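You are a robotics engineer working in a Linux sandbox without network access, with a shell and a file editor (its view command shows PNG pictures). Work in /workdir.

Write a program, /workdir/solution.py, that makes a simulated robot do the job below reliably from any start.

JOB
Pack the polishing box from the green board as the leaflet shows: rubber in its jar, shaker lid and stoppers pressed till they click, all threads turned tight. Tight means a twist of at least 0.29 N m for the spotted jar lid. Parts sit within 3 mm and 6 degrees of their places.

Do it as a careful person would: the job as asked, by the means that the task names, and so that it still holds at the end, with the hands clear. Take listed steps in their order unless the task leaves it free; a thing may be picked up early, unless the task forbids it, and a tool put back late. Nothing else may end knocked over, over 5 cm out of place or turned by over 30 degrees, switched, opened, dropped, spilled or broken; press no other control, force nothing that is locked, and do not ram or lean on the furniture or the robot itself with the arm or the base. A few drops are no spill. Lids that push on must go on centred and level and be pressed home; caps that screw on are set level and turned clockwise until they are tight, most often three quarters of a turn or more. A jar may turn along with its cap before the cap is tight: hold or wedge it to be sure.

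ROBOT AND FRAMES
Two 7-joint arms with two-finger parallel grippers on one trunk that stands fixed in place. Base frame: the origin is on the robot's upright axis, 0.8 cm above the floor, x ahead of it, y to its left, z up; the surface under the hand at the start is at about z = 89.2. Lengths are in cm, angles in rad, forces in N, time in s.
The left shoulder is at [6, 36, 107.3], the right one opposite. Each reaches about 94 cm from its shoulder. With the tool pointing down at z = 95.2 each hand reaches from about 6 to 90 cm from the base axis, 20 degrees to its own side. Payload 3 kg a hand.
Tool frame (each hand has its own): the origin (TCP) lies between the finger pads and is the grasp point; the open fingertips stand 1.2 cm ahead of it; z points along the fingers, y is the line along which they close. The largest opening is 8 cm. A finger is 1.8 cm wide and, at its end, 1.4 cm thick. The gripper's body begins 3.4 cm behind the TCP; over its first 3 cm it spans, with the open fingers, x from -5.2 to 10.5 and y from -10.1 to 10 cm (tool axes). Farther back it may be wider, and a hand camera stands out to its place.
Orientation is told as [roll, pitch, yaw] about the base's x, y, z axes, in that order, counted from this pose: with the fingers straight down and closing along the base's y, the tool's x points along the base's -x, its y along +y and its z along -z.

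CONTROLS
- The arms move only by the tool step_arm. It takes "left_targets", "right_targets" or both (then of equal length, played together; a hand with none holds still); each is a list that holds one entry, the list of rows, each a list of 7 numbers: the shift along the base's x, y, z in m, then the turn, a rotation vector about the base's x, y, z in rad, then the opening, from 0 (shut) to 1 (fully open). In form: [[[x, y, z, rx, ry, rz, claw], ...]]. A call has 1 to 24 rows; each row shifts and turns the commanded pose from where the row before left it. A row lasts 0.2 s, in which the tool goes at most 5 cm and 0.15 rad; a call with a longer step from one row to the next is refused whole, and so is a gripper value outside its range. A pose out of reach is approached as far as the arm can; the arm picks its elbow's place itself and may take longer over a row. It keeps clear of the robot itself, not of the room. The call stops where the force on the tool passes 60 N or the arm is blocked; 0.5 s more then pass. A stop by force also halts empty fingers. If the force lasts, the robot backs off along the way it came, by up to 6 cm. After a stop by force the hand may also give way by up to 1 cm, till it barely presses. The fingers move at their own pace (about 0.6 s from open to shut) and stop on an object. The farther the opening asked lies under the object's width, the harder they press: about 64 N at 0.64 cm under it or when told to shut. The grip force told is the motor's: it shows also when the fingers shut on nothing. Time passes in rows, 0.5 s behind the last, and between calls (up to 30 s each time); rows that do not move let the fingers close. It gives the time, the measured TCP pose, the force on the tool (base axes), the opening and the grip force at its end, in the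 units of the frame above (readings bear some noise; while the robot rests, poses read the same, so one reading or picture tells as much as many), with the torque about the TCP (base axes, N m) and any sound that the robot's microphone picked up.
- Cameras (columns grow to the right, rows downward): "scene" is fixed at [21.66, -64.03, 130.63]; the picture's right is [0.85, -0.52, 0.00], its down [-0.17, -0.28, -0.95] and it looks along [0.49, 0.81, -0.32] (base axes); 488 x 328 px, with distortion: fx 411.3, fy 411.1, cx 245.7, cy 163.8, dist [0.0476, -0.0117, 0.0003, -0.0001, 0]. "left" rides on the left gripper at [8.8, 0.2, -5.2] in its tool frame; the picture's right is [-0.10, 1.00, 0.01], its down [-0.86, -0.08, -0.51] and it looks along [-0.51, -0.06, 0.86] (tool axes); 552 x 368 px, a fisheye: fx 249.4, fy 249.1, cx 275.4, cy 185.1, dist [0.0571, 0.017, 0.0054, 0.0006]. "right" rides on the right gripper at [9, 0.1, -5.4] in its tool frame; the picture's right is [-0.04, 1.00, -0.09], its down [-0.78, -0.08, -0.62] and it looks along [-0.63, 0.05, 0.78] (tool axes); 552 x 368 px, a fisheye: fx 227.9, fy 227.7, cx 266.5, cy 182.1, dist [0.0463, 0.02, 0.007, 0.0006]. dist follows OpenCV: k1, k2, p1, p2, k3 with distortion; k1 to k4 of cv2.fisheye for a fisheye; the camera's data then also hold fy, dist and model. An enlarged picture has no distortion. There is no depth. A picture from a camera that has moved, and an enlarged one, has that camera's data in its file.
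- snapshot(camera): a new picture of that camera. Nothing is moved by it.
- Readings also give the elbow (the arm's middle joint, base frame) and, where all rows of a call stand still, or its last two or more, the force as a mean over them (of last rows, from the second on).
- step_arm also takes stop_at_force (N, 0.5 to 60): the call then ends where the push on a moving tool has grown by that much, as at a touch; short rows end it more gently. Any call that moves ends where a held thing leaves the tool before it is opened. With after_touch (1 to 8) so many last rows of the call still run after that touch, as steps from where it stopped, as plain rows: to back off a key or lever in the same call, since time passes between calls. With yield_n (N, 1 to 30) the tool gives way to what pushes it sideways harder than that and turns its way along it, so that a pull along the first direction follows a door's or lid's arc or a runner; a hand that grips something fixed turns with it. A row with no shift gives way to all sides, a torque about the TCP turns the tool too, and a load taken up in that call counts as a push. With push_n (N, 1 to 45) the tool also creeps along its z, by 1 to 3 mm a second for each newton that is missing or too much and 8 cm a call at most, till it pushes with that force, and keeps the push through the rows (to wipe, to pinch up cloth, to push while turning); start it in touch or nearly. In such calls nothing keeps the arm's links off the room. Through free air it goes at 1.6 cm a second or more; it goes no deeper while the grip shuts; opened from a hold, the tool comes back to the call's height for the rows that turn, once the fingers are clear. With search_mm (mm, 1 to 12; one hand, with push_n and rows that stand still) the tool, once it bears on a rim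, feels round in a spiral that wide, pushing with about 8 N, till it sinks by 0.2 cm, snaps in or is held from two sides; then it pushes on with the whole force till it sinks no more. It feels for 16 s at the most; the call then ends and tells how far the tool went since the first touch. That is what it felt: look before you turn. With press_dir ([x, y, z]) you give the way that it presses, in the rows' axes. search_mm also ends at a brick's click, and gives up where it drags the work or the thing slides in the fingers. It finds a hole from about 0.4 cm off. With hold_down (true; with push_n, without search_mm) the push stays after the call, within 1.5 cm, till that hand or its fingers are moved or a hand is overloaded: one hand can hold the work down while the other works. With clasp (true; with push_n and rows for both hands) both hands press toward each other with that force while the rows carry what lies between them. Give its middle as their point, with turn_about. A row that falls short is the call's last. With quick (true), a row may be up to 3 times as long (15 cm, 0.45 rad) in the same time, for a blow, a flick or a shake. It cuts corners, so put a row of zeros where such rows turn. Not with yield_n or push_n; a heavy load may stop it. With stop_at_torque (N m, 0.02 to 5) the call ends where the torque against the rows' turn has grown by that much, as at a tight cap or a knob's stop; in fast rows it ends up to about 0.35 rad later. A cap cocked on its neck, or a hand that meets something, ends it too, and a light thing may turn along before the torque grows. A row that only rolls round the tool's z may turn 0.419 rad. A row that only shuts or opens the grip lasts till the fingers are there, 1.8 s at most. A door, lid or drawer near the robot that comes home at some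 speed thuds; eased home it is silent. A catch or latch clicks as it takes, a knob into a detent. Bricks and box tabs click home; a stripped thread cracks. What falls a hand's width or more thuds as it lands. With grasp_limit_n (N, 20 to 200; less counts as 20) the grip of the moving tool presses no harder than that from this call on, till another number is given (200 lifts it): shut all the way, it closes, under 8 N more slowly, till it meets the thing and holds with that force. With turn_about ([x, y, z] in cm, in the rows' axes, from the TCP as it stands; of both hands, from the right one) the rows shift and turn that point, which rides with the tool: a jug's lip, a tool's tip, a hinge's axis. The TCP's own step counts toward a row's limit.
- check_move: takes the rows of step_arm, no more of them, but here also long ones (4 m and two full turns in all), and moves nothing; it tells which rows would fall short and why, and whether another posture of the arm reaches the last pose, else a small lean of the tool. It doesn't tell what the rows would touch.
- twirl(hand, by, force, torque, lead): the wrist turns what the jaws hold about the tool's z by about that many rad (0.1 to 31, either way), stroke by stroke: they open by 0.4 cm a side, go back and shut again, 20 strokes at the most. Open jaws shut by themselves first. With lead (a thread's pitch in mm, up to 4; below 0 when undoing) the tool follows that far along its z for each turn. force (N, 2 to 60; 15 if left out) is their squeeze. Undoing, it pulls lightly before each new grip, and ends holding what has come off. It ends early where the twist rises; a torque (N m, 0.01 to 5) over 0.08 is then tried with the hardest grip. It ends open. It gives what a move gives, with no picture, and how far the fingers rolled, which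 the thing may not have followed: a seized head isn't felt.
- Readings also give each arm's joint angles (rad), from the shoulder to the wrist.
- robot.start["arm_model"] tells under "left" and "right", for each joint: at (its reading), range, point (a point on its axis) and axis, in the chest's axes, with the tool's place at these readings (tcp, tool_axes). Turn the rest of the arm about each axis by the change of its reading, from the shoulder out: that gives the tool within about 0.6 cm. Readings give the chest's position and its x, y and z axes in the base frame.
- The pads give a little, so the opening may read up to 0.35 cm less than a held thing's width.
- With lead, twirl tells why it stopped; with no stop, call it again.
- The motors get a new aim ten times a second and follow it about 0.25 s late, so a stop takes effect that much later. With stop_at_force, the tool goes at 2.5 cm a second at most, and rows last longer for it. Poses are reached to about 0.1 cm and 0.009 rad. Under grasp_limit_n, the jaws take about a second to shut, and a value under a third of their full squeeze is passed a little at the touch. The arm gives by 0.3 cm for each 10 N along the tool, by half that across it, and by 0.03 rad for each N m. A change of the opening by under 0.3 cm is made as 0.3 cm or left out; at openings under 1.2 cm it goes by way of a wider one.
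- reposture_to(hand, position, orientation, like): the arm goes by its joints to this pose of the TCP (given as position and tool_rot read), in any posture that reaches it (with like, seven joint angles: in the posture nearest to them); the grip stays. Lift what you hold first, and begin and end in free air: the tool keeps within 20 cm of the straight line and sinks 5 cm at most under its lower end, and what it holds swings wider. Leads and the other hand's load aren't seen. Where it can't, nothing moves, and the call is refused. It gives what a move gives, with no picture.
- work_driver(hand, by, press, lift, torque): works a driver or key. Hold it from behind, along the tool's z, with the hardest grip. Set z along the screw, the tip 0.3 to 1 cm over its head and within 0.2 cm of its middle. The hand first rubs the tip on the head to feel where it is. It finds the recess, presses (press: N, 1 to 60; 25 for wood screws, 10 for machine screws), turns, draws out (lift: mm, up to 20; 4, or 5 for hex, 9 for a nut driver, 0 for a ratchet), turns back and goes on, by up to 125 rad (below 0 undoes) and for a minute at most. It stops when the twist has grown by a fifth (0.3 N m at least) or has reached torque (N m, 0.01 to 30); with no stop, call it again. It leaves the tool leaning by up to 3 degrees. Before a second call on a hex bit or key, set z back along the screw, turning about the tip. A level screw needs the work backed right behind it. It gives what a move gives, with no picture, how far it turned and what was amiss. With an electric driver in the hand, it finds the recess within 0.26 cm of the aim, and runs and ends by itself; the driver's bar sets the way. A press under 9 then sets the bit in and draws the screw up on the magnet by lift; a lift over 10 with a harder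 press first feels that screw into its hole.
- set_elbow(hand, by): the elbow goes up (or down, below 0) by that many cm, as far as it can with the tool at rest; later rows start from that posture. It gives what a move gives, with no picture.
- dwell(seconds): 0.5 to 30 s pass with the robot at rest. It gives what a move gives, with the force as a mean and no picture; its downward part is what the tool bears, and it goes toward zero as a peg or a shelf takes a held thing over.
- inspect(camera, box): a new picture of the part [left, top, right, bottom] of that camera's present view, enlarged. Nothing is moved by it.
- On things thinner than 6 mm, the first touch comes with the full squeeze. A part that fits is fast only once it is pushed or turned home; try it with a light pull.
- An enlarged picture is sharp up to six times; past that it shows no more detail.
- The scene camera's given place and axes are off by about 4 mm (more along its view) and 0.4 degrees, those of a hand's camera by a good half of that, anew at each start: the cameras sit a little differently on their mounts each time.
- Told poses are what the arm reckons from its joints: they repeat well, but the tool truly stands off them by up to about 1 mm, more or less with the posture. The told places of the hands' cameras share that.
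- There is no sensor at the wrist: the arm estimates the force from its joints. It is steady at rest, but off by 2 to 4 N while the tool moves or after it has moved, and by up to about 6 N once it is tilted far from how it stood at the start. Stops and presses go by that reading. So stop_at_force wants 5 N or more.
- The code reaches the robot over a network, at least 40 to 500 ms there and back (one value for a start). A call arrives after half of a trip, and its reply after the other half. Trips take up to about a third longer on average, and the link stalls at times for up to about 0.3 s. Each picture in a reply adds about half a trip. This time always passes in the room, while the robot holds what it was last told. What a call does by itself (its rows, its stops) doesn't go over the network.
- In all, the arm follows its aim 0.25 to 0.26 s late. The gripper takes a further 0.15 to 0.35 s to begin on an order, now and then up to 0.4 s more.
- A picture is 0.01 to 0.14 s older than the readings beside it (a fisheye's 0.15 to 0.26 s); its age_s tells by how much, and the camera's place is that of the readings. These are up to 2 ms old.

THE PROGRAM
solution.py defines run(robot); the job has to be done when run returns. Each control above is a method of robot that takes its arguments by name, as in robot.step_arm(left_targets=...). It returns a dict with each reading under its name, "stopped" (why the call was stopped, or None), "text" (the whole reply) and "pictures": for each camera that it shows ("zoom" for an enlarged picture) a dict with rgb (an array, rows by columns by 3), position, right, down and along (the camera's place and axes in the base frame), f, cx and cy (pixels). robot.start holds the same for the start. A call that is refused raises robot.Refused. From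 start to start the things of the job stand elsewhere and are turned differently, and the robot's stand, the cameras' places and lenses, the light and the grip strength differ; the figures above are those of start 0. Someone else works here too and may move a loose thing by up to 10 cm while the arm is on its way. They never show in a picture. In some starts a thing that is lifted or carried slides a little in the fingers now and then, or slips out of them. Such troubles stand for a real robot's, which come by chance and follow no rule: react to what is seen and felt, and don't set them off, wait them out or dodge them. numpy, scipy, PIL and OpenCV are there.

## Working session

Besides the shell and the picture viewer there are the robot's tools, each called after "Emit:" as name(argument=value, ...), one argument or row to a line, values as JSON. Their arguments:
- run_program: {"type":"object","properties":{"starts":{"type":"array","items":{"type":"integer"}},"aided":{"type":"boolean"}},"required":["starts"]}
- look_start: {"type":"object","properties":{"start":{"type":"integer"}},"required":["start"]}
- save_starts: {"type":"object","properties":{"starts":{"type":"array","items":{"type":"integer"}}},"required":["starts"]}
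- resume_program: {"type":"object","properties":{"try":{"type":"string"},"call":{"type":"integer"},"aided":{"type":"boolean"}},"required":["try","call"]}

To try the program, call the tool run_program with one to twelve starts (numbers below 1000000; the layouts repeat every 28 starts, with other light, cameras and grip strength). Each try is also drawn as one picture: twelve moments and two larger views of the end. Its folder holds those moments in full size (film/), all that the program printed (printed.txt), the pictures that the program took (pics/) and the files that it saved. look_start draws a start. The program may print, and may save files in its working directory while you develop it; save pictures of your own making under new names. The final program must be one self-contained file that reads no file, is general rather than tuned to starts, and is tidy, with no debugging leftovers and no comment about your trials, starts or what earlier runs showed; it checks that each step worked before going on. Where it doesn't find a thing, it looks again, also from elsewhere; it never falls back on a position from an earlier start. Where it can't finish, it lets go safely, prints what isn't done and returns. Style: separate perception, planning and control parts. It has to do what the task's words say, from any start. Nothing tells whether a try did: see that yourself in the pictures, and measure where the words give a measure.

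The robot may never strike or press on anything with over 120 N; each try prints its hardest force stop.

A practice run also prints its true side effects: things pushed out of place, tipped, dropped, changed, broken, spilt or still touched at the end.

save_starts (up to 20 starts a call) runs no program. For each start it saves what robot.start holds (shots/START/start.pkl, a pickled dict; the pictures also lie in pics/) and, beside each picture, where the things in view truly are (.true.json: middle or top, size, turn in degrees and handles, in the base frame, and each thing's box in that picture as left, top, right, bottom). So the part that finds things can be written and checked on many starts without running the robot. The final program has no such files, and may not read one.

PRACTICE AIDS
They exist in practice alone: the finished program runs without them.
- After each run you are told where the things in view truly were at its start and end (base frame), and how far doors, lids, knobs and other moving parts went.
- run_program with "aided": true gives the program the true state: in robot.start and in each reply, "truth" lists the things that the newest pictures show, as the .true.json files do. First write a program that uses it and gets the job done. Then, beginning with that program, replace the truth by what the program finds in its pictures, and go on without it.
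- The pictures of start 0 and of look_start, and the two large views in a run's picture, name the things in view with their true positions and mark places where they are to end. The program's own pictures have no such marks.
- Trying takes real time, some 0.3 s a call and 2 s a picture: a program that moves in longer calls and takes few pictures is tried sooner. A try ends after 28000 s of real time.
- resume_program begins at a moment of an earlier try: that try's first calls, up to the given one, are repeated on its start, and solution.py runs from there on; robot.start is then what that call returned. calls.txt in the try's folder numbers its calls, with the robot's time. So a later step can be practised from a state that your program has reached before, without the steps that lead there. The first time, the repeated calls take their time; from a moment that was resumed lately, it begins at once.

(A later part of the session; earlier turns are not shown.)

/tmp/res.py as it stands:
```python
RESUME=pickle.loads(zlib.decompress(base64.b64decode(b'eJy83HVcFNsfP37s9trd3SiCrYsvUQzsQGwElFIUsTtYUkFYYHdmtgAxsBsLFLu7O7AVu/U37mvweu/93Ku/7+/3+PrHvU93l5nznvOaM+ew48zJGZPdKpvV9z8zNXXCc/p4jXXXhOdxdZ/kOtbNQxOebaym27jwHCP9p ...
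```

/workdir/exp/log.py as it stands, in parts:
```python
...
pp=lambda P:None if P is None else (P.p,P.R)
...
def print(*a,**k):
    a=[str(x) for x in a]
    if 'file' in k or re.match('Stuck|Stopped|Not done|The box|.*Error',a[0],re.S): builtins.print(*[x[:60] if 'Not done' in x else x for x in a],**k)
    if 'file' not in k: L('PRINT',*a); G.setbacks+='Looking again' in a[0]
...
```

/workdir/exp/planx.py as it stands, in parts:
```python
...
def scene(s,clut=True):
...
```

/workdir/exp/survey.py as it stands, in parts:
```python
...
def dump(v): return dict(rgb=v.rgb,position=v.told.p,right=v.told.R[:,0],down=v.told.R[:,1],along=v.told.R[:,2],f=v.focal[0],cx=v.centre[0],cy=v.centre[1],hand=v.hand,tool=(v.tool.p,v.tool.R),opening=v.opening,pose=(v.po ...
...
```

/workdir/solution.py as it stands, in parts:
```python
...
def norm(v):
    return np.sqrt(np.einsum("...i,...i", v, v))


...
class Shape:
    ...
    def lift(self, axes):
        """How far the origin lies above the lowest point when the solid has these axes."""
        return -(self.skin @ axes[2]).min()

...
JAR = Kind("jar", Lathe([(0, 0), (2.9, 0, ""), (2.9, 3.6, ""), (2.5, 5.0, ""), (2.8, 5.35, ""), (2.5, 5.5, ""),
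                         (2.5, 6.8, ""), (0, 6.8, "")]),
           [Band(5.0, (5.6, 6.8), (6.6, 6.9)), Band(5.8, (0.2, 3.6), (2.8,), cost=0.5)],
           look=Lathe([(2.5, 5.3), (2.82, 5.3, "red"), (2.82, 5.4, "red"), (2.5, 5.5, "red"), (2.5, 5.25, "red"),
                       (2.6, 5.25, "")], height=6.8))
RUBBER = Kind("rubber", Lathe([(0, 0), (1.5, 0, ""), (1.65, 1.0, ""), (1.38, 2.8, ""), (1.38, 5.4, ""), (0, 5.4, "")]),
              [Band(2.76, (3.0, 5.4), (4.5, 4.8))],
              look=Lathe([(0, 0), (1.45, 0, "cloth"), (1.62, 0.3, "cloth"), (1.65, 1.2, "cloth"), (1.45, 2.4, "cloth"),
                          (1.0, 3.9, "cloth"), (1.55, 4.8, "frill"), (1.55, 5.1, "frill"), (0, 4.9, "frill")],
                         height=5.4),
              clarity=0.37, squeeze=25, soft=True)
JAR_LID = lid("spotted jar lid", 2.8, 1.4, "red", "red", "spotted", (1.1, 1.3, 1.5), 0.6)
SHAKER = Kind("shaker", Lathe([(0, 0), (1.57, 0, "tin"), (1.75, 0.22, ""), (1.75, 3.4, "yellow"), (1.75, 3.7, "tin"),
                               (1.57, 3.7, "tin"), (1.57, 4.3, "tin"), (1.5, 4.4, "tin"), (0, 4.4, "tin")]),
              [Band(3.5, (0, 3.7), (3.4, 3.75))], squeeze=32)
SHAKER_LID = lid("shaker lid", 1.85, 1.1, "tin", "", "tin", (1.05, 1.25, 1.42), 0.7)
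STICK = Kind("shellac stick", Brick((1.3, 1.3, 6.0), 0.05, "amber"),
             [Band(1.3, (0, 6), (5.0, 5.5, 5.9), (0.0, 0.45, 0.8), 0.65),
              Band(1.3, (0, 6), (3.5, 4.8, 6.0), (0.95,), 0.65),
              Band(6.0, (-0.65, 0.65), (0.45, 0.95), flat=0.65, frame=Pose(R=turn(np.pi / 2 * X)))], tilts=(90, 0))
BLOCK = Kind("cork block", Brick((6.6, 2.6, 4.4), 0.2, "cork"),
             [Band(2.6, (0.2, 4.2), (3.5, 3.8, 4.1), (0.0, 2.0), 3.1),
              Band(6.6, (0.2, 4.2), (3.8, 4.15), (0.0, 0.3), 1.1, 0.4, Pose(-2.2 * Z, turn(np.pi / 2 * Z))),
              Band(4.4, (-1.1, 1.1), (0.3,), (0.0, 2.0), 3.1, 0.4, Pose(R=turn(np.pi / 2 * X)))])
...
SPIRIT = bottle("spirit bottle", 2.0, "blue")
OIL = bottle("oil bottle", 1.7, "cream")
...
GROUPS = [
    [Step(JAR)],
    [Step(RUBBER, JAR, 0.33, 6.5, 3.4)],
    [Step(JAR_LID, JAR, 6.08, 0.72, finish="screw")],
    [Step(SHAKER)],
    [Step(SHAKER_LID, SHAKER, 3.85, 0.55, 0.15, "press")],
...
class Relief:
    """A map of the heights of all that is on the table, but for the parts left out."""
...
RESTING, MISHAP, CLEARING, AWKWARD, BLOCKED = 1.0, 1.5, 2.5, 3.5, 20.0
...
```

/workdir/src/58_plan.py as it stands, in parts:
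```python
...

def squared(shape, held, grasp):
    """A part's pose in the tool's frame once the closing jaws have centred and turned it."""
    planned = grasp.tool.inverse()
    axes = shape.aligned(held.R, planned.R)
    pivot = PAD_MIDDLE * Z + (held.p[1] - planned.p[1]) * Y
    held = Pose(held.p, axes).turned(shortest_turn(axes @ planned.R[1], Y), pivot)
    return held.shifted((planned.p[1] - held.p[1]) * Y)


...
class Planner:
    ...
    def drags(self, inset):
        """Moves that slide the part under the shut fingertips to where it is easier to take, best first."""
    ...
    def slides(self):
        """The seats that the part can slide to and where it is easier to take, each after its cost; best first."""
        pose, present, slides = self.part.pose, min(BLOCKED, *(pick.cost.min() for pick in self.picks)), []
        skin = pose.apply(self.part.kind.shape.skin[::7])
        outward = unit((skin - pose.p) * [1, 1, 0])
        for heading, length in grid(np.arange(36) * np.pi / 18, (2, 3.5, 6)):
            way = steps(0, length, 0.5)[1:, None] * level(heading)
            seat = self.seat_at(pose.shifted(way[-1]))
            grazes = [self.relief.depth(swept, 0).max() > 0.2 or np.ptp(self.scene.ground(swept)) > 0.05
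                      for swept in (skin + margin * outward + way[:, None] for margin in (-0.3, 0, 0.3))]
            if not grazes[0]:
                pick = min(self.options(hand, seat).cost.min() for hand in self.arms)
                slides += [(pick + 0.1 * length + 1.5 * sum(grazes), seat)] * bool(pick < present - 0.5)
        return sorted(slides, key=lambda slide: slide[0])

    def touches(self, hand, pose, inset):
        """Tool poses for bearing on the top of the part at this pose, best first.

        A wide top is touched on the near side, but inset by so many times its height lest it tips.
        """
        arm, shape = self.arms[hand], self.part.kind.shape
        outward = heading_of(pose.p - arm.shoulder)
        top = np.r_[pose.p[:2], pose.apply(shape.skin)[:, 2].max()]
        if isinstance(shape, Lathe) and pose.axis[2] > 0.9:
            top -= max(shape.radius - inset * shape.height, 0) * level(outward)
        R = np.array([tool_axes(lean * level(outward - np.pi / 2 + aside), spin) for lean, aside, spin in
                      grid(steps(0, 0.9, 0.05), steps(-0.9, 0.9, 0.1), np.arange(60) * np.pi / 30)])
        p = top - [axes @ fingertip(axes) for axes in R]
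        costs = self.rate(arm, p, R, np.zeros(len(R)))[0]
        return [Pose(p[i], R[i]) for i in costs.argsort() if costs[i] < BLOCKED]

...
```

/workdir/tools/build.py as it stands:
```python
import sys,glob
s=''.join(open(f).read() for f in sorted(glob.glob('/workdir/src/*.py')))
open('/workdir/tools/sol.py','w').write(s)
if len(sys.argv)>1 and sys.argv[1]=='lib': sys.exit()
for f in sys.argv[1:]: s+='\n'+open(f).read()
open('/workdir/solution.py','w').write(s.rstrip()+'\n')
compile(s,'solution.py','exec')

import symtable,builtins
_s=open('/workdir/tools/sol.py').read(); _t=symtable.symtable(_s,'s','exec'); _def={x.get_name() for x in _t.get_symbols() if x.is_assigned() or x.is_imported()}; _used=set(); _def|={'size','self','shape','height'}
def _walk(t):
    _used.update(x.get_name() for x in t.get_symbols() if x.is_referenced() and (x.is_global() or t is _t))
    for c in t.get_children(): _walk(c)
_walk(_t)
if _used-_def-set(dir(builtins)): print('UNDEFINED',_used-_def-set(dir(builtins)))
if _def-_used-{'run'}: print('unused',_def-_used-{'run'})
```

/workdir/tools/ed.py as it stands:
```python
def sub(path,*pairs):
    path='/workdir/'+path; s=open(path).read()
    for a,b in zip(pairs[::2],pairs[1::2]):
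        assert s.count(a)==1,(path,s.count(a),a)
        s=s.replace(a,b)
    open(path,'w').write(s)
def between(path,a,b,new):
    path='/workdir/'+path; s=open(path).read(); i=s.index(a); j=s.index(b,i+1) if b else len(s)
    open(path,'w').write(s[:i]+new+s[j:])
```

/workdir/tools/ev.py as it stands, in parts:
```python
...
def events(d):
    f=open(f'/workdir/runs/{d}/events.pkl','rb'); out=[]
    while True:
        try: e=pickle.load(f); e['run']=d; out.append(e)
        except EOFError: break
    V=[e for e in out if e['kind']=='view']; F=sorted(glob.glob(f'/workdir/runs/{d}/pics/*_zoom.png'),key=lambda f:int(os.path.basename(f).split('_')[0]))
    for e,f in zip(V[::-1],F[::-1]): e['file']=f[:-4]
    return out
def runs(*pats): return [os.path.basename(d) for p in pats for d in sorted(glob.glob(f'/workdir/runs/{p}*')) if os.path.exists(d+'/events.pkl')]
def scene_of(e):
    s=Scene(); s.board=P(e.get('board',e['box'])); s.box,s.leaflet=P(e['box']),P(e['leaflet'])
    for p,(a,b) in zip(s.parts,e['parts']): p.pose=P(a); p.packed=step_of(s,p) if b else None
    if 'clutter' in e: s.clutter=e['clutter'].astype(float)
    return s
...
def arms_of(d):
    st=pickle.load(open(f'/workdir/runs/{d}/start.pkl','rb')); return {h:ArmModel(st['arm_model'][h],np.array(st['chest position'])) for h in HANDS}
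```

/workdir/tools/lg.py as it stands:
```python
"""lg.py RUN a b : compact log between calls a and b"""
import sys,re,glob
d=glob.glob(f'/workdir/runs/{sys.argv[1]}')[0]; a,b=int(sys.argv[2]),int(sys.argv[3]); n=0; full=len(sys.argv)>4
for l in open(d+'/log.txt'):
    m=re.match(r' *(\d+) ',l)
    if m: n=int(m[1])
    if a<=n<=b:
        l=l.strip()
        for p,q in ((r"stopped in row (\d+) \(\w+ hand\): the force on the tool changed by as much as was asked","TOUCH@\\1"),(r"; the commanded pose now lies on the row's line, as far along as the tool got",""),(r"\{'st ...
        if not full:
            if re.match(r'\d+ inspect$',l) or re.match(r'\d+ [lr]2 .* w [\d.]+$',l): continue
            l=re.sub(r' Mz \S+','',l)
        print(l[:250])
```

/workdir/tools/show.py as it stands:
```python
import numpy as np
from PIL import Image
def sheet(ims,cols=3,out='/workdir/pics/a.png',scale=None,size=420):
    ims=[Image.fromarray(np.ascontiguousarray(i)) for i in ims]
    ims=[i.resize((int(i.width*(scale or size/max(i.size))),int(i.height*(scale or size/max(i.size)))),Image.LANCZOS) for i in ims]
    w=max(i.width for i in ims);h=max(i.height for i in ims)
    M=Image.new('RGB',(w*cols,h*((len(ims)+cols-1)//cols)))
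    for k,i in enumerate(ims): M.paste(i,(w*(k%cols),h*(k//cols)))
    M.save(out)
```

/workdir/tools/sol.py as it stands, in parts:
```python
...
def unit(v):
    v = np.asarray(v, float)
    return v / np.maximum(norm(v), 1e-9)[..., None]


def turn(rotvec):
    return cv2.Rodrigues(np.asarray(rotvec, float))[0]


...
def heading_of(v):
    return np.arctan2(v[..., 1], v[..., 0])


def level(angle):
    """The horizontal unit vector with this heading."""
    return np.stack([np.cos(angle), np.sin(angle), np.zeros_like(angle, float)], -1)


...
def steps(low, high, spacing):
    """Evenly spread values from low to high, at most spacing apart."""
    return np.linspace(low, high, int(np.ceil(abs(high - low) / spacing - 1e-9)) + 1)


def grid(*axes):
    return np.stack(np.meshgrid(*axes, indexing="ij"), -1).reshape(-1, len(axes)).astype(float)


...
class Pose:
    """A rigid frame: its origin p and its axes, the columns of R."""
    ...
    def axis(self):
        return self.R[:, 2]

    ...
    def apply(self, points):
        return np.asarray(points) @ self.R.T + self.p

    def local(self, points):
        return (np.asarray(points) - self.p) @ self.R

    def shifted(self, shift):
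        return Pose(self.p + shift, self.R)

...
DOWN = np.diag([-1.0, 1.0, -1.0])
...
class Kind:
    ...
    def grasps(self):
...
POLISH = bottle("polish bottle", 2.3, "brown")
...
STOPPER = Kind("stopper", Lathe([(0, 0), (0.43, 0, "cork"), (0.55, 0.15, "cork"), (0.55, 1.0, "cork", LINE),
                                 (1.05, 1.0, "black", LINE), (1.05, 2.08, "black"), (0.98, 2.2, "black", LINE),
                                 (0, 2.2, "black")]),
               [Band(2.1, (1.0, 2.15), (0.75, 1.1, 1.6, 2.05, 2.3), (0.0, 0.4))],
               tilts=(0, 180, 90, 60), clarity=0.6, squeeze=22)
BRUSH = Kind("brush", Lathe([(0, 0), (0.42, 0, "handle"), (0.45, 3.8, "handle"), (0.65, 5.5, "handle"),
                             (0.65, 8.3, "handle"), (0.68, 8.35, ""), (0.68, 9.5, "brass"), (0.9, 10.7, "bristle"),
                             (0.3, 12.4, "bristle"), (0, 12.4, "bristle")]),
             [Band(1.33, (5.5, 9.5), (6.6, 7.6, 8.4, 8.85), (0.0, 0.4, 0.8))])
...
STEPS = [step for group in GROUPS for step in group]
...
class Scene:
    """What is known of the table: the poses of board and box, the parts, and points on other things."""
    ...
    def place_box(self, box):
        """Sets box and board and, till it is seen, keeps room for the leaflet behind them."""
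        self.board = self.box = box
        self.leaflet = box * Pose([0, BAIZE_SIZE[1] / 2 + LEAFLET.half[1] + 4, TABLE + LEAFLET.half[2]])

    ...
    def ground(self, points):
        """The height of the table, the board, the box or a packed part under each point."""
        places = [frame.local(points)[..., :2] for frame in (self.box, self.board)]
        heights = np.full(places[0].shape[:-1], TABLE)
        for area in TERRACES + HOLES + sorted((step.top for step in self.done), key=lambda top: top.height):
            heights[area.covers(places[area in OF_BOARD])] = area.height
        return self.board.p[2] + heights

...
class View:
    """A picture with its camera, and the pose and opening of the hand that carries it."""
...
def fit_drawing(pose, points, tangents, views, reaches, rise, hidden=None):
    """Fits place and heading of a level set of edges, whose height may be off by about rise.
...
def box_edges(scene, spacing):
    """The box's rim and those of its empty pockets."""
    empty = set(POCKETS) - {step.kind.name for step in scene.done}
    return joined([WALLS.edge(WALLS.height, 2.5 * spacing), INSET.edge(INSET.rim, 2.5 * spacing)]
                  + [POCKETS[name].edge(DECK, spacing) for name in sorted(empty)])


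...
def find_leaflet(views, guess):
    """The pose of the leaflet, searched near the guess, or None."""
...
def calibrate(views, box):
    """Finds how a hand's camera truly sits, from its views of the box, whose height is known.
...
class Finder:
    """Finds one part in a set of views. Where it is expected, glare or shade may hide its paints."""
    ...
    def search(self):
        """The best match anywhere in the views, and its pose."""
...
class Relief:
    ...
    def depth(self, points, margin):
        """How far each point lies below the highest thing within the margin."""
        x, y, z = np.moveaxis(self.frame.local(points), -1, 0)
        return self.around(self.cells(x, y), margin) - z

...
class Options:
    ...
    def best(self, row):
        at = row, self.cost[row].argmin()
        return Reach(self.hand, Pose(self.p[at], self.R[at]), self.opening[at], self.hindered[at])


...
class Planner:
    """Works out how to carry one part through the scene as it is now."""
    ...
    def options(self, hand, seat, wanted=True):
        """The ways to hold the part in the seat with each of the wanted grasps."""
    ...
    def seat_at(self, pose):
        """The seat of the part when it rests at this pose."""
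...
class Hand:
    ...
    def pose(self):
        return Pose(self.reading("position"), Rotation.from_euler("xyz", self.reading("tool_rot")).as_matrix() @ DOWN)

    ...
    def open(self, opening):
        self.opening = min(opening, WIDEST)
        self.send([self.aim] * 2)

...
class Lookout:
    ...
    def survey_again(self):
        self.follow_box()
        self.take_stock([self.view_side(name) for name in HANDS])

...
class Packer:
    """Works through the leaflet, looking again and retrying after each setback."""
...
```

View /workdir/pics/a.png

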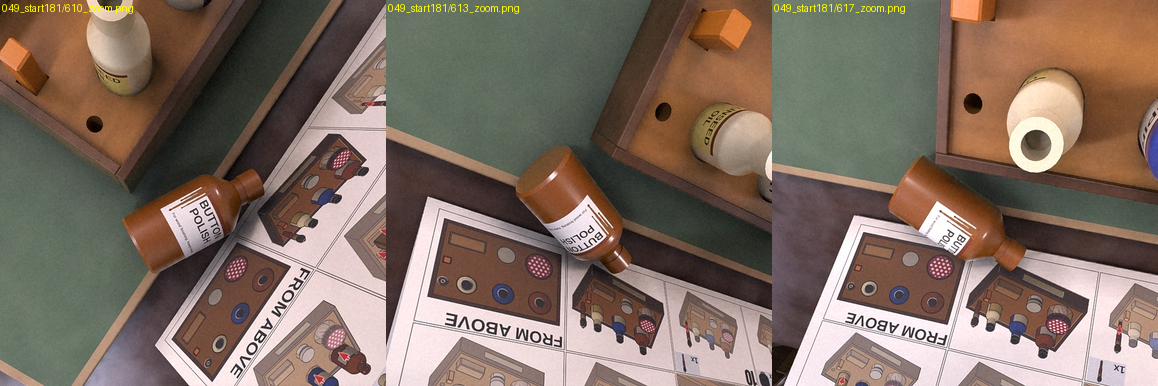

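```bash
cd /workdir && cat > exp/s181.py <<'E'
from ev import *
import time
def load(n):
    b=f'/workdir/runs/049_start181/pics/{n}_zoom'; d=json.load(open(b+'.json')); d=d.get('camera',d) if 'position' not in d else d
    d['rgb']=np.array(Image.open(b+'.png').convert('RGB')); return View(d,'right',None,0,30)
def scene181():
    s=Scene(); s.place_box(Pose([67.3,-4.7,90.5],turn(np.radians(-114)*Z))); vs=[load(n) for n in (610,613,617)]
    for p in s.parts:
        if p.kind not in (STOPPER,BRUSH,POLISH): p.packed=next(x for x in STEPS if x.kind is p.kind); p.pose=s.box*p.packed.place
    b,m=fit_drawing(s.box,*box_edges(s,.15),vs,(8,6,4,3,2),.005,s.hides); s.place_box(b)
    for p in s.parts:
        if p.packed: p.pose=s.box*p.packed.place
    wide=[load(int(os.path.basename(f).split('_')[0])) for f in sorted(glob.glob('/workdir/runs/049_start181/pics/5[4-9]*_zoom.png'))]
    s.leaflet=find_leaflet(wide,s.leaflet); part=s.parts[2]
    sc,part.pose=Finder(s,part,vs).search()
    return s,part,vs,sc
if __name__=='__main__':
    s,part,vs,sc=scene181(); arms=arms_of(runs('04?_start153','03?_start125','03?_start97')[0])
    print(sc,part.pose.p,s.box.local(part.pose.p),s.box.R.T@part.pose.axis,'leaflet',s.box.local(s.leaflet.p),np.degrees(heading_of(s.box.R.T@s.leaflet.R[:,0])))
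    pl=Planner(s,arms,part); t=time.time()
    print([pl.options(h,pl.seat_at(part.pose)).cost.min() for h in arms],[p.cost.min() for p in pl.picks],time.time()-t)
    for p in pl.picks:
        r=p.cost.min(1).argmin(); R=p.best(r); print(p.hand,pl.grasps[r].width,pl.grasps[r].tool.p,s.box.local(R.tool.p),s.box.R.T@R.tool.R)
    print(len(pl.slides),time.time()-t)
E
./py exp/s181.py
```

```text
0.7276918596379801 [ 74.59 -20.01  92.8 ] [10.97 13.08  2.3 ] [-0.89  0.45 -0.  ] leaflet [ 0.39 24.09 12.23] -0.31722862058198964
[np.float64(24.01088169533199), np.float64(22.248064756393433)] [np.float64(22.204978746912182), np.float64(22.20590468631346)] 1.0392301082611084
left 2.06 [0.34 0.   4.64] [ 6.52 14.36  2.17] [[-0.86  0.32  0.41]
 [ 0.47  0.8   0.38]
 [-0.21  0.52 -0.83]]
right 4.6 [-0.35  0.    0.75] [10.35 13.54  2.64] [[ 0.88 -0.45  0.16]
 [-0.44 -0.9  -0.08]
 [ 0.18 -0.   -0.98]]
0 1.6755337715148926
```

```bash
cd /workdir && ls runs/049_start181 runs/049_start181/pics | head -50 | tr '\n' ' '; head -c 500 runs/049_start181/calls.txt; echo; grep -n "grasp_limit" runs/049_start181/calls.txt | cut -c1-120 | tail -6; tail -3 runs/049_start181/calls.txt | cut -c1-200; cat tools/resume.py
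```

```text
runs/049_start181: calls.txt film film.png pics printed.txt solution.py  runs/049_start181/pics: 000_left.json 000_left.png 000_right.json 000_right.png 000_scene.json 000_scene.png 005_zoom.json 005_zoom.png 011_zoom.json 011_zoom.png 015_zoom.json 015_zoom.png 019_zoom.json 019_zoom.png 022_zoom.json 022_zoom.png 026_zoom.json 026_zoom.png 032_zoom.json 032_zoom.png 036_zoom.json 036_zoom.png 043_zoom.json 043_zoom.png 047_zoom.json 047_zoom.png 050_zoom.json 050_zoom.png 055_zoom.json 055_zoom.png 059_zoom.json 059_zoom.png 062_zoom.json 062_zoom.png 066_zoom.json 066_zoom.png 070_zoom.json 070_zoom.png 072_zoom.json 072_zoom.png 080_zoom.json 1 3.5 s step_arm
2 3.8 s check_move
3 6.8 s step_arm
4 7.0 s inspect
5 11.2 s step_arm
6 15.5 s step_arm
7 15.8 s check_move
8 20.0 s step_arm
9 20.2 s inspect
10 20.6 s check_move
11 24.6 s step_arm
12 24.8 s inspect
13 25.2 s check_move
14 29.5 s step_arm
15 29.6 s inspect
16 30.0 s check_move
17 33.9 s step_arm
18 34.0 s inspect
19 34.5 s check_move
20 38.5 s step_arm
21 38.7 s inspect
22 39.1 s check_move
23 44.5 s step_arm
24 45.4 s step_arm
25 46.6 s set_elbow
26 46.8 s inspect
27 47.2 s c
561 1154.3 s step_arm
562 1154.4 s inspect
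563 1161.8 s step_arm
"""resume.py RUNDIR CALL [count]: builds a solution that takes up the state saved at the advance with that call number"""
import sys,pickle,base64,zlib,subprocess,numpy as np
def events(d):
    f=open(f'/workdir/runs/{d}/events.pkl','rb')
    while True:
        try: yield pickle.load(f)
        except EOFError: return
if __name__=='__main__':
    d,n=sys.argv[1],int(sys.argv[2])
    S=[e for e in events(d) if e['kind']=='advance' and e['n']==n][0]
    S['start']=pickle.load(open(f'/workdir/runs/{d}/start.pkl','rb')); S['count']=int(sys.argv[3]) if len(sys.argv)>3 else 0
    for p in S['start']['pictures'].values(): p['rgb']=np.zeros_like(p['rgb'])
    open('/tmp/res.py','w').write(f"RESUME=pickle.loads(zlib.decompress(base64.b64decode({base64.b64encode(zlib.compress(pickle.dumps(S)))!r})))\n")
    subprocess.run(['python3','/workdir/tools/build.py','/workdir/exp/log.py','/tmp/res.py',*sys.argv[4:]])
```

```bash
cd /workdir && cat > exp/e2.py <<'E'
from ed import *
between('src/58_plan.py','''        skin = pose.apply(self.part.kind.shape.skin[::7])
        outward = unit((skin - pose.p)''','''        return sorted(slides''','''        shape, ground = self.part.kind.shape, self.scene.ground
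        skin, top = pose.apply(shape.skin[::7]), summit(shape, pose)
        outward = unit((skin - pose.p) * [1, 1, 0])
        rolls = isinstance(shape, Lathe) and abs(pose.axis[2]) < 0.3
        headings = heading_of(pose.axis) + grid([0, np.pi], [-0.15, 0, 0.15] if rolls else np.arange(18) * np.pi / 18).sum(1)
        for heading, length in grid(headings, (2, 3.5, 6, 9)):
            way = steps(0, length, 0.5)[1:, None] * level(heading)
            seat = self.seat_at(pose.shifted(way[-1]))
            core, *hulls = (skin + margin * outward + way[:, None] for margin in (-0.3, 0, 0.3))
            if self.relief.depth(core, 0).max() < 0.2 and abs(ground(top + way) - ground(top[None])).max() < 0.05:
                grazes = sum(self.relief.depth(hull, 0).max() > 0.2 or np.ptp(ground(hull)) > 0.05
                             for hull in (core, *hulls))
                pick = min(self.options(hand, seat).cost.min() for hand in self.arms)
                slides += [(pick + 0.1 * length + 1.5 * grazes, seat)] * bool(pick < present - 0.5)
''')
sub('src/58_plan.py','''        top = np.r_[pose.p[:2], pose.apply(shape.skin)[:, 2].max()]
''','''        top = summit(shape, pose)
''','''def squared(''','''def summit(shape, pose):
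    """The middle of the top of a part at this pose."""
    skin = pose.apply(shape.skin)
    highest = skin[:, 2].max()
    return np.r_[skin[skin[:, 2] > highest - 0.25, :2].mean(0), highest]


def squared(''')
E
./py exp/e2.py && ./py tools/build.py lib && cat > exp/t181.py <<'E'
sys_path=__import__('sys').path.insert(0,'/workdir/exp')
from s181 import *
s,part,vs,sc=scene181(); arms=arms_of(runs('04?_start153','03?_start125','03?_start97')[0])
pl=Planner(s,arms,part); t=time.time()
for c,seat in pl.slides: print(round(c,2),s.box.local(seat.pose.p))
print(len(pl.touches('right',part.pose,1.4)),time.time()-t)
for m in pl.drags(1.4)[:5]: print(round(m.cost,2),s.box.local(m.seat.pose.p),[(s.box.local(r.tool.p),s.box.R.T@r.tool.axis,s.box.R.T@r.tool.R[:,0]) for r in m.reaches])
print(time.time()-t)
E
./py exp/t181.py
```

```text
5.34 [16.32 10.35  2.3 ]
5.36 [15.85  9.58  2.3 ]
5.41 [16.66 11.18  2.3 ]
5.51 [19.51 10.23  2.3 ]
5.51 [18.99  8.99  2.3 ]
5.51 [18.29  7.84  2.3 ]
5.63 [14.09 11.49  2.3 ]
5.63 [13.82 11.04  2.3 ]
6.02 [14.29 11.97  2.3 ]
6.65 [12.87 12.44  2.3 ]
7.19 [12.75 12.17  2.3 ]
7.78 [12.6  11.91  2.3 ]
6797 4.579583644866943
5.73 [16.66 11.18  2.3 ] [(array([12.36, 12.32,  5.8 ]), array([ 0.,  0., -1.]), array([ 0.21, -0.98,  0.  ])), (array([18.07, 10.47,  5.8 ]), array([ 0.,  0., -1.]), array([ 0.21, -0.98,  0.  ]))]
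5.73 [16.66 11.18  2.3 ] [(array([12.36, 12.32,  5.8 ]), array([ 0.,  0., -1.]), array([ 0.21, -0.98,  0.  ])), (array([18.07, 10.47,  5.8 ]), array([ 0.,  0., -1.]), array([ 0.21, -0.98,  0.  ]))]
5.73 [16.66 11.18  2.3 ] [(array([12.36, 12.32,  5.8 ]), array([ 0.,  0., -1.]), array([ 0.21, -0.98,  0.  ])), (array([18.07, 10.47,  5.8 ]), array([ 0.,  0., -1.]), array([ 0.21, -0.98,  0.  ]))]
5.73 [16.66 11.18  2.3 ] [(array([12.36, 12.32,  5.8 ]), array([ 0.,  0., -1.]), array([ 0.21, -0.98,  0.  ])), (array([18.07, 10.47,  5.8 ]), array([ 0.,  0., -1.]), array([ 0.21, -0.98,  0.  ]))]
5.73 [16.66 11.18  2.3 ] [(array([12.36, 12.32,  5.8 ]), array([ 0.,  0., -1.]), array([ 0.21, -0.98,  0.  ])), (array([18.07, 10.47,  5.8 ]), array([ 0.,  0., -1.]), array([ 0.21, -0.98,  0.  ]))]
22.35663890838623
```

Emit:
save_starts(
  starts=[181],
)

```text
shots/181: start.pkl, pics/000_scene.true.json, pics/000_right.true.json, pics/000_left.true.json
```

```bash
cd /workdir && cat > exp/mk181.py <<'E'
sys_path=__import__('sys').path.insert(0,'/workdir/exp')
from s181 import *
import base64,zlib,subprocess
s,part,vs,sc=scene181(); pp=lambda P:None if P is None else (P.p,P.R)
N=sorted(int(os.path.basename(f).split('_')[0]) for f in glob.glob('/workdir/runs/049_start181/pics/*_zoom.png'))
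hands={}
for ns in (N[1:8],N[8:15]):
    V=[load(n) for n in ns]; off,box=calibrate(V,s.box); name='left' if V[-1].told.p[1]>0 else 'right'
    print(name,off.p,box.p); hands[name]=(pp(Pose([38,52*(1 if name=='left' else -1),122.3],DOWN)),0.0,pp(off))
st=pickle.load(open('shots/181/start.pkl','rb'))
for p in st['pictures'].values(): p['rgb']=np.zeros_like(p['rgb'])
S=dict(n=563,box=pp(s.box),board=pp(s.board),leaflet=pp(s.leaflet),clutter=np.zeros((0,3)),truth={},parts=[(pp(p.pose),bool(p.packed)) for p in s.parts],hands=hands,readings={},start=st,count=0)
open('/tmp/res.py','w').write(f"RESUME=pickle.loads(zlib.decompress(base64.b64decode({base64.b64encode(zlib.compress(pickle.dumps(S)))!r})))\n"+'''
_r2=run
def run(robot):
    RESUME['readings']={k:v for k,v in robot.start.items() if k!='pictures'}; _r2(robot)
_w=Packer.work
def _work(k): k.lookout.survey_again(); _w(k)
Packer.work=_work
''')
subprocess.run(['python3','/workdir/tools/build.py','/workdir/exp/log.py','/tmp/res.py'])
E
./py exp/mk181.py
```

```text
Traceback (most recent call last):
  File "/workdir/exp/mk181.py", line 8, in <module>
    V=[load(n) for n in ns]; off,box=calibrate(V,s.box); name='left' if V[-1].told.p[1]>0 else 'right'
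       ~~~~^^^
  File "/workdir/exp/s181.py", line 4, in load
    b=f'/workdir/runs/049_start181/pics/{n}_zoom'; d=json.load(open(b+'.json')); d=d.get('camera',d) if 'position' not in d else d
                                                               ~~~~^^^^^^^^^^^
FileNotFoundError: [Errno 2] No such file or directory: '/workdir/runs/049_start181/pics/11_zoom.json'
```

Emit:
resume_program(
  try="049_start181",
  call=563,
  aided=true,
)

```text
start 181: the program crashed; ended at 1162 s after 0 calls; force stops 0; side effects: none; picture: runs/051_start181/film.png
truly, at the start (base frame, cm): stone polish bottle middle [66.5, -28.4, 95.4], turned -16.0 degrees; stone spirit bottle middle [65.4, -44.4, 91.3], turned 167.0 degrees; stone oil bottle middle [64.1, -21.4, 95.4], turned -61.0 degrees; small rubber jar middle [79.6, 8.4, 93.9], turned 23.0 degrees; small polishing rubber middle [83.8, 24.2, 92.0], turned 96.0 degrees; pumice shaker middle [75.0, 22.1, 92.7], turned 16.0 degrees; short polish brush middle [69.8, 22.1, 96.8], turned -84.0 degrees; shellac stick middle [56.5, -19.3, 91.1], turned 128.0 degrees; small cork block middle [58.7, -28.8, 92.7], turned -37.0 degrees; cork stopper middle [43.0, -26.8, 90.4], turned -83.0 degrees; cork stopper middle [45.4, -17.7, 90.4], turned 116.0 degrees; cork stopper middle [49.9, -13.7, 91.6], turned -6.0 degrees; spotted jar lid middle [73.8, 29.6, 90.0], turned -66.0 degrees; shaker lid middle [93.6, 11.9, 89.8], turned -104.0 degrees; fitted polishing box middle [67.3, -4.7, 93.0], turned -114.0 degrees; baize work board middle [67.5, -4.8, 91.2], turned -114.0 degrees
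truly, at the end (base frame, cm): stone polish bottle middle [74.7, -20.0, 92.7], turned -52.0 degrees; stone spirit bottle middle [71.4, -6.0, 96.6], turned -20.0 degrees; stone oil bottle middle [68.6, -12.2, 96.6], turned -41.0 degrees; small rubber jar middle [66.8, 3.3, 96.1], turned -112.0 degrees; small polishing rubber middle [66.9, 3.3, 95.8], turned -71.0 degrees; pumice shaker middle [63.6, -2.6, 95.3], turned -19.0 degrees; short polish brush middle [69.9, 22.1, 96.8], turned -84.0 degrees; shellac stick middle [63.3, -14.1, 95.1], turned -25.0 degrees; small cork block middle [60.3, -9.3, 95.1], turned -115.0 degrees; cork stopper middle [43.0, -26.8, 90.4], turned -83.0 degrees; cork stopper middle [45.4, -17.7, 90.4], turned 116.0 degrees; cork stopper middle [49.9, -13.7, 91.6], turned -6.0 degrees; spotted jar lid middle [66.8, 3.3, 99.1], turned -12.0 degrees; shaker lid middle [63.6, -2.6, 97.3], turned -6.0 degrees
Traceback (most recent call last):
  File "solution.py", line 2718, in run
    packer = Packer(robot)
  File "solution.py", line 2629, in __init__
    self.body = Body(robot, self.scene)
                ~~~~^^^^^^^^^^^^^^^^^^^
  File "solution.py", line 2102, in __init__
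    self.hands = {name: Hand(robot, readings, name) for name in HANDS}
                        ~~~~^^^^^^^^^^^^^^^^^^^^^^^
  File "solution.py", line 1942, in __init__
    self.lens = View(robot.start["pictures"][name])
                     ~~~~~~~~~~~~~~~~~~~~~~~^^^^^^
KeyError: 'left'
```

```bash
cd /workdir && sed -i 's/{n}_zoom/{n:03d}_zoom/' exp/s181.py && ./py exp/mk181.py && tail -c 300 solution.py
```

```text
right [0.05 0.03 0.33] [67.31 -4.68 90.5 ]
left [ 0.08  0.2  -0.17] [67.36 -4.66 90.5 ]
HdfiA3cvXRfVd3WLctzxdmWNxZLVt6l+9uyjK2tywtL26vSt+OCt7RO0i2d7TC0MWrfTvqDWfWFX+QldenuuL38JqSrsr/AwmU0xM=')))

_r2=run
def run(robot):
    RESUME['readings']={k:v for k,v in robot.start.items() if k!='pictures'}; _r2(robot)
_w=Packer.work
def _work(k): k.lookout.survey_again(); _w(k)
Packer.work=_work
```

Emit:
resume_program(
  try="049_start181",
  call=563,
  aided=true,
)

```text
start 181: the program ran to its end; ended at 1601 s after 219 calls; force stops 0; side effects: none; picture: runs/052_start181/film.png
truly, at the start (base frame, cm): stone polish bottle middle [66.5, -28.4, 95.4], turned -16.0 degrees; stone spirit bottle middle [65.4, -44.4, 91.3], turned 167.0 degrees; stone oil bottle middle [64.1, -21.4, 95.4], turned -61.0 degrees; small rubber jar middle [79.6, 8.4, 93.9], turned 23.0 degrees; small polishing rubber middle [83.8, 24.2, 92.0], turned 96.0 degrees; pumice shaker middle [75.0, 22.1, 92.7], turned 16.0 degrees; short polish brush middle [69.8, 22.1, 96.8], turned -84.0 degrees; shellac stick middle [56.5, -19.3, 91.1], turned 128.0 degrees; small cork block middle [58.7, -28.8, 92.7], turned -37.0 degrees; cork stopper middle [43.0, -26.8, 90.4], turned -83.0 degrees; cork stopper middle [45.4, -17.7, 90.4], turned 116.0 degrees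; cork stopper middle [49.9, -13.7, 91.6], turned -6.0 degrees; spotted jar lid middle [73.8, 29.6, 90.0], turned -66.0 degrees; shaker lid middle [93.6, 11.9, 89.8], turned -104.0 degrees; fitted polishing box middle [67.3, -4.7, 93.0], turned -114.0 degrees; baize work board middle [67.5, -4.8, 91.2], turned -114.0 degrees
truly, at the end (base frame, cm): stone polish bottle middle [74.5, 0.6, 96.6], turned 28.0 degrees; stone spirit bottle middle [71.4, -6.0, 96.6], turned -20.0 degrees; stone oil bottle middle [68.6, -12.1, 96.6], turned -41.0 degrees; small rubber jar middle [66.8, 3.3, 96.1], turned -112.0 degrees; small polishing rubber middle [66.9, 3.3, 95.8], turned -71.0 degrees; pumice shaker middle [63.6, -2.6, 95.3], turned -19.0 degrees; short polish brush middle [67.3, -16.0, 97.9], turned 155.0 degrees; shellac stick middle [63.3, -14.1, 95.1], turned -25.0 degrees; small cork block middle [60.3, -9.3, 95.1], turned -115.0 degrees; cork stopper middle [74.5, 0.6, 101.6], turned 72.0 degrees; cork stopper middle [68.6, -12.1, 101.6], turned 32.0 degrees; cork stopper middle [71.4, -6.0, 101.6], turned -96.0 degrees; spotted jar lid middle [66.8, 3.3, 99.1], turned -12.0 degrees; shaker lid middle [63.6, -2.6, 97.3], turned -6.0 degrees
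The box is packed.
```

```bash
cd /workdir && cp -r src bak/src16 && ./py tools/lg.py 052_start181 590 660 | grep -v "^[0-9]* [lr][0-9]* .* w 0$" | cut -c1-190 | head -50
```

```text
594 r10 [73.47,-20.94,96.24] [0,0,-0.21] F [1,-2,0] w 0 sf TOUCH@10
595 r16 [69.55,-25.34,96.27] [0,0,-0.21] F [4,0,6] w 0 {push_n: np.float64(7.9)}  polish bottle@[71.2,-23.8,92.8] y-51 t90
< run polish bottle: [74.75,-19.94,92.8] tilt 90 err [3.55,3.86,0.1] tt 90
< follow_box [67.24,-4.63,90.5] true [67.2,-4.7,93] board [67.48,-4.74,90.5] true [67.5,-4.8,91.2]
> locate polish bottle: [70.77,-24.26,92.78] tilt 90 err [-0.43,-0.46,0.08] tt 90
603 r12 [71.9,-21.17,113.94] [0,0.25,1.05] F [2,-2,0] w 0   SW-24 ez129 q[-0.1,0.6,0.6,1.1,-0.5,1.8,-0.6]
< locate polish bottle: [71.28,-23.79,92.79] tilt 90 err [0.08,0.01,0.09] tt 90
> advance =========== [polish bottle] call 610 t 1262 cpu 38
> run polish bottle: [71.28,-23.79,92.79] tilt 90 err [0.08,0.01,0.09] tt 90 right leans [-8,-8,53,-38] w 4.6 at [-0.35,0,-3.75] cost 5.3 to [58.28,-39,91.6] rest
612 r10 [68.27,-26.17,106.37] [0.01,-0.13,0.68] F [2,-2,0] w 7.56
614 r7 [68.26,-26.13,97.52] [0.01,-0.13,0.68] F [2,-2,1] w 7.56
617 r18 [68.41,-26.14,93.1] [0,-0.13,0.68] F [2,-2,0] w 7.56 sf
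618 r3 [68.41,-26.16,93.1] [0,-0.13,0.68] F [2,-2,0] w 4.48 {grasp_limit_n: 45}
< take polish bottle: [71.27,-23.8,92.77] tilt 90 err [0.07,0,0.07] tt 90
619 r6 [68.37,-26.15,95.49] [0,-0.13,0.68] F [1,-2,-2] w 4.48   polish bottle@[71.2,-23.8,95.1] y-51 t90
620 r17 [55.06,-37.19,94.42] [0,-0.13,-0.52] F [1,-2,-2] w 4.48   polish bottle@[58.3,-39,94.1] y-119 t90
< regard polish bottle: [58.27,-39.02,94.09] tilt 90 err [-0.03,-0.02,-0.01] tt 90 match 0.76
< sighted_place [0,0,0]
622 r5 [55.03,-37.19,92.79] [0.01,-0.14,-0.52] F [1,-2,-2] w 4.48   polish bottle@[58.2,-39,92.5] y-120 t90
< regard polish bottle: [58.32,-38.95,92.52] tilt 90 err [0.02,-0.05,0.02] tt 90 match 0.74
< sighted_place [0,0,0]
> lower [55.08,-37.16,91.93]
628 r15 [55.07,-37.2,91.89] [0,-0.13,-0.53] F [1,-2,1] w 4.48 sf TOUCH@8 polish bottle@[58.3,-39,91.5] y-120 t90
< lower True left -0.04
630 r3 [55.03,-37.19,93.89] [0,-0.13,-0.53] F [1,-1,0] w 6.5
631 r7 [55.07,-37.23,106.18] [0,-0.13,-0.53] F [2,-1,0] w 6.5
< run polish bottle: [58.28,-39,91.6] tilt 90 err [-0.02,0,0.1] tt 90
> locate polish bottle: [58.28,-39,91.6] tilt 90 err [-0.02,0,0.1] tt 90
< locate polish bottle: [58.33,-38.98,91.59] tilt 90 err [0.03,0.02,0.09] tt 90
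> advance =========== [polish bottle] call 640 t 1311 cpu 44
> run polish bottle: [58.33,-38.98,91.59] tilt 90 err [0.03,0.02,0.09] tt 90 right leans [53,-38] w 2.06 at [-0.21,0,4.83] cost 2.2 to [74.51,0.6,96.6] SEAT
642 r11 [62.43,-41.32,106.4] [0.01,0.92,-0.51] F [2,-3,2] w 5.09   SW-28 ez125 q[-0.6,0.8,0.6,1.1,0,2.2,0.6]
643 set_elbow [62.43,-41.32,106.45] SW-14 ez126 q[-0.4,0.7,0.3,1.1,0.2,2.2,0.5]
645 r8 [62.4,-41.38,96.33] [0,0.92,-0.51] F [2,-3,2] w 5.09
648 r20 [62.58,-41.39,91.81] [0,0.92,-0.51] F [2,-4,2] w 5.09 sf
649 r3 [62.59,-41.38,91.81] [0,0.92,-0.51] F [2,-4,3] w 1.93 {grasp_limit_n: 45}
< take polish bottle: [58.38,-39.02,91.6] tilt 90 err [0.08,-0.02,0] tt 90
650 r6 [62.59,-41.39,93.93] [0,0.92,-0.51] F [1,-3,0] w 1.93   polish bottle@[58.3,-39,93.7] y-120 t90
651 r24 [73.17,-4.06,112.83] [0.25,-0.59,1.35] F [1,-2,0] w 1.93   polish bottle@[72.2,-4,108] y20 t12 SW-33 ez127 q[-0.2,0.7,0.8,1.2,0.1,1.3,-1.1]
652 r7 [74.35,0.42,107.33] [0,-0.65,1.67] F [1,-2,-1] w 1.91   polish bottle@[74.3,0.7,101.8] y28 t0 SW-36 ez125 q[-0.2,0.8,0.8,1.3,0.1,1,-1.3]
653 set_elbow [74.37,0.44,107.38] SW-7 ez127 q[0.2,0.7,0.2,1.2,0.6,1.1,-1.5]
< regard polish bottle: [74.37,0.64,102.05] tilt 0 err [-0.03,-0.06,0.15] tt 0 match 0.89
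< sighted_place [0,-0.07,0]
655 r4 [74.52,0.34,106.19] [0,-0.65,1.67] F [1,0,0] w 1.91   polish bottle@[74.5,0.6,100.7] y28 t0
< regard polish bottle: [74.52,0.54,100.86] tilt 0 err [0.02,-0.06,0.16] tt 0 match 0.92
< sighted_place [0.02,-0.06,0]
> lower [74.55,0.33,101.93]
657 r24 [74.52,0.33,102.1] [0,-0.65,1.67] F [2,-1,2] w 1.91 sf TOUCH@22 polish bottle@[74.5,0.6,96.6] y28 t0
< lower True left 0.17
659 r3 [74.53,0.29,104.09] [0,-0.65,1.67] F [2,-3,1] w 3.91
```

```bash
cd /workdir && cp bak/final_v2.py solution.py && cat > exp/cover.py <<'E'
from ev import *
import time
rng=np.random.default_rng(int(sys.argv[1])); R=runs('046','048'); out=[]
S={}
for d in R:
    A=[e for e in events(d) if e['kind']=='advance']
    if len(A)>15: S[d]=(A,arms_of(d))
kinds=[JAR,RUBBER,JAR_LID,SHAKER,SHAKER_LID,STICK,BLOCK,POLISH,SPIRIT,OIL,STOPPER,STOPPER,STOPPER,BRUSH]
def case():
    d=rng.choice(list(S)); A,arms=S[d]; kind=kinds[rng.integers(len(kinds))]
    idx=[i for i,e in enumerate(A) if any(x.kind is kind for x in next((g for g in ([y for y in g if STEPS.index(y) not in e['done']] for g in GROUPS) if g),[]))]
    if not idx: return
    i=rng.choice(idx); s=scene_of(A[i]); part=next(p for p in s.loose if p.kind is kind); rel=Relief(s,part); sh=kind.shape
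    rests=kind.rests if kind in (JAR,SHAKER,BLOCK) else kind.rests[:2] if kind in (JAR_LID,SHAKER_LID) else kind.rests[2:]*2+kind.rests[1:2] if kind is STOPPER else [turn(np.pi/2*X)]
    rest=rests[rng.integers(len(rests))]; Rm=turn(rng.uniform(0,7)*Z)@rest
    def at(p):
        pose=Pose([*p[:2],s.ground(p[None])[0]+sh.lift(Rm)],Rm); return pose if rel.depth(pose.apply(sh.skin[::5]),0).max()<.12 else None
    for _ in range(50):
        pose=at(s.box.apply([rng.normal(0,13)+(-8 if STEPS.index(next(x for x in STEPS if x.kind is kind))<5 else 8),rng.normal(0,8),0]))
        if pose: break
    else: return
    if isinstance(sh,Lathe) and abs(rest[2,2])<.1 and kind is not RUBBER:
        way=unit(np.cross(Z,pose.axis))*.15
        for _ in range(int(rng.exponential(12)/.15)):
            nxt=at(pose.p+way)
            if not nxt: break
            pose=nxt
    q=s.box.local(pose.p)
    if abs(q[0])>45 or q[1]<-26: return
    part.pose=pose; return d,int(i),s,arms,part
t0=time.time()
while time.time()-t0<520:
    c=case()
    if not c: continue
    d,i,s,arms,part=c; pl=Planner(s,arms,part); cost=min(p.cost.min() for p in pl.picks)
    res='pick' if cost<BLOCKED else 'noslide' if not pl.slides else 'drag' if any(pl.touches(h,part.pose,.7) for h in [min(arms,key=lambda n:norm(part.pose.p-arms[n].shoulder))]) else 'notouch'
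    out.append((res,part.kind.name,d,i,s.parts.index(part),(part.pose.p,part.pose.R),s.box.local(part.pose.p),s.box.R.T@part.pose.axis,cost))
pickle.dump(out,open(f'exp/cover{sys.argv[1]}.pkl','wb'))
E
(./py exp/cover.py 1 & ./py exp/cover.py 2; wait) 2>&1 | tail; cat > exp/cover_s.py <<'E'
from ev import *
import collections
o=sum((pickle.load(open(f'exp/cover{k}.pkl','rb')) for k in sys.argv[1:]),[]); print(len(o),collections.Counter(r[0] for r in o))
for k in sorted({r[1] for r in o}): print(k,dict(collections.Counter(r[0] for r in o if r[1]==k)))
def zone(q): return 'deck' if abs(q[0])<12.1 and abs(q[1])<8.3 else ('gap' if q[1]>13.2 else 'back')+('-box' if abs(q[0])<13 else '-side') if q[1]>8.3 and abs(q[0])<23 else 'wall' if abs(q[0])<15.5 and abs(q[1])<11.7 else 'other'
Z_=collections.defaultdict(collections.Counter)
for r in o: Z_[zone(r[6])][r[0] if r[0] in('pick','drag') else r[0]+':'+r[1].split()[-1]]+=1
for z,c in Z_.items(): print(z,dict(c))
E
./py exp/cover_s.py 1 2
```

```text
964 Counter({'pick': 876, 'drag': 54, 'noslide': 27, 'notouch': 7})
brush {'pick': 61, 'noslide': 2, 'drag': 1}
cork block {'pick': 82, 'noslide': 1}
jar {'pick': 52, 'noslide': 1}
oil bottle {'pick': 66, 'drag': 3}
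polish bottle {'pick': 66, 'drag': 1}
rubber {'noslide': 8, 'pick': 71, 'drag': 7}
shaker {'pick': 80, 'drag': 4, 'notouch': 1, 'noslide': 1}
shaker lid {'pick': 50, 'drag': 1}
shellac stick {'pick': 61, 'noslide': 1, 'drag': 1}
spirit bottle {'pick': 66, 'drag': 1, 'noslide': 1}
spotted jar lid {'pick': 71}
stopper {'pick': 150, 'drag': 35, 'notouch': 6, 'noslide': 12}
other {'pick': 437, 'notouch:stopper': 1, 'drag': 7, 'notouch:shaker': 1, 'noslide:stopper': 1}
deck {'pick': 317, 'noslide:rubber': 1, 'noslide:stopper': 5, 'drag': 13, 'notouch:stopper': 2, 'noslide:brush': 1}
wall {'pick': 50, 'drag': 24, 'notouch:stopper': 2, 'noslide:rubber': 2, 'noslide:stopper': 1}
back-side {'pick': 48, 'drag': 3}
back-box {'pick': 20, 'noslide:rubber': 5, 'noslide:block': 1, 'drag': 7, 'notouch:stopper': 1, 'noslide:brush': 1, 'noslide:jar': 1, 'noslide:shaker': 1, 'noslide:bottle': 1}
gap-box {'noslide:stick': 1, 'noslide:stopper': 2}
gap-side {'pick': 4, 'noslide:stopper': 3}
```

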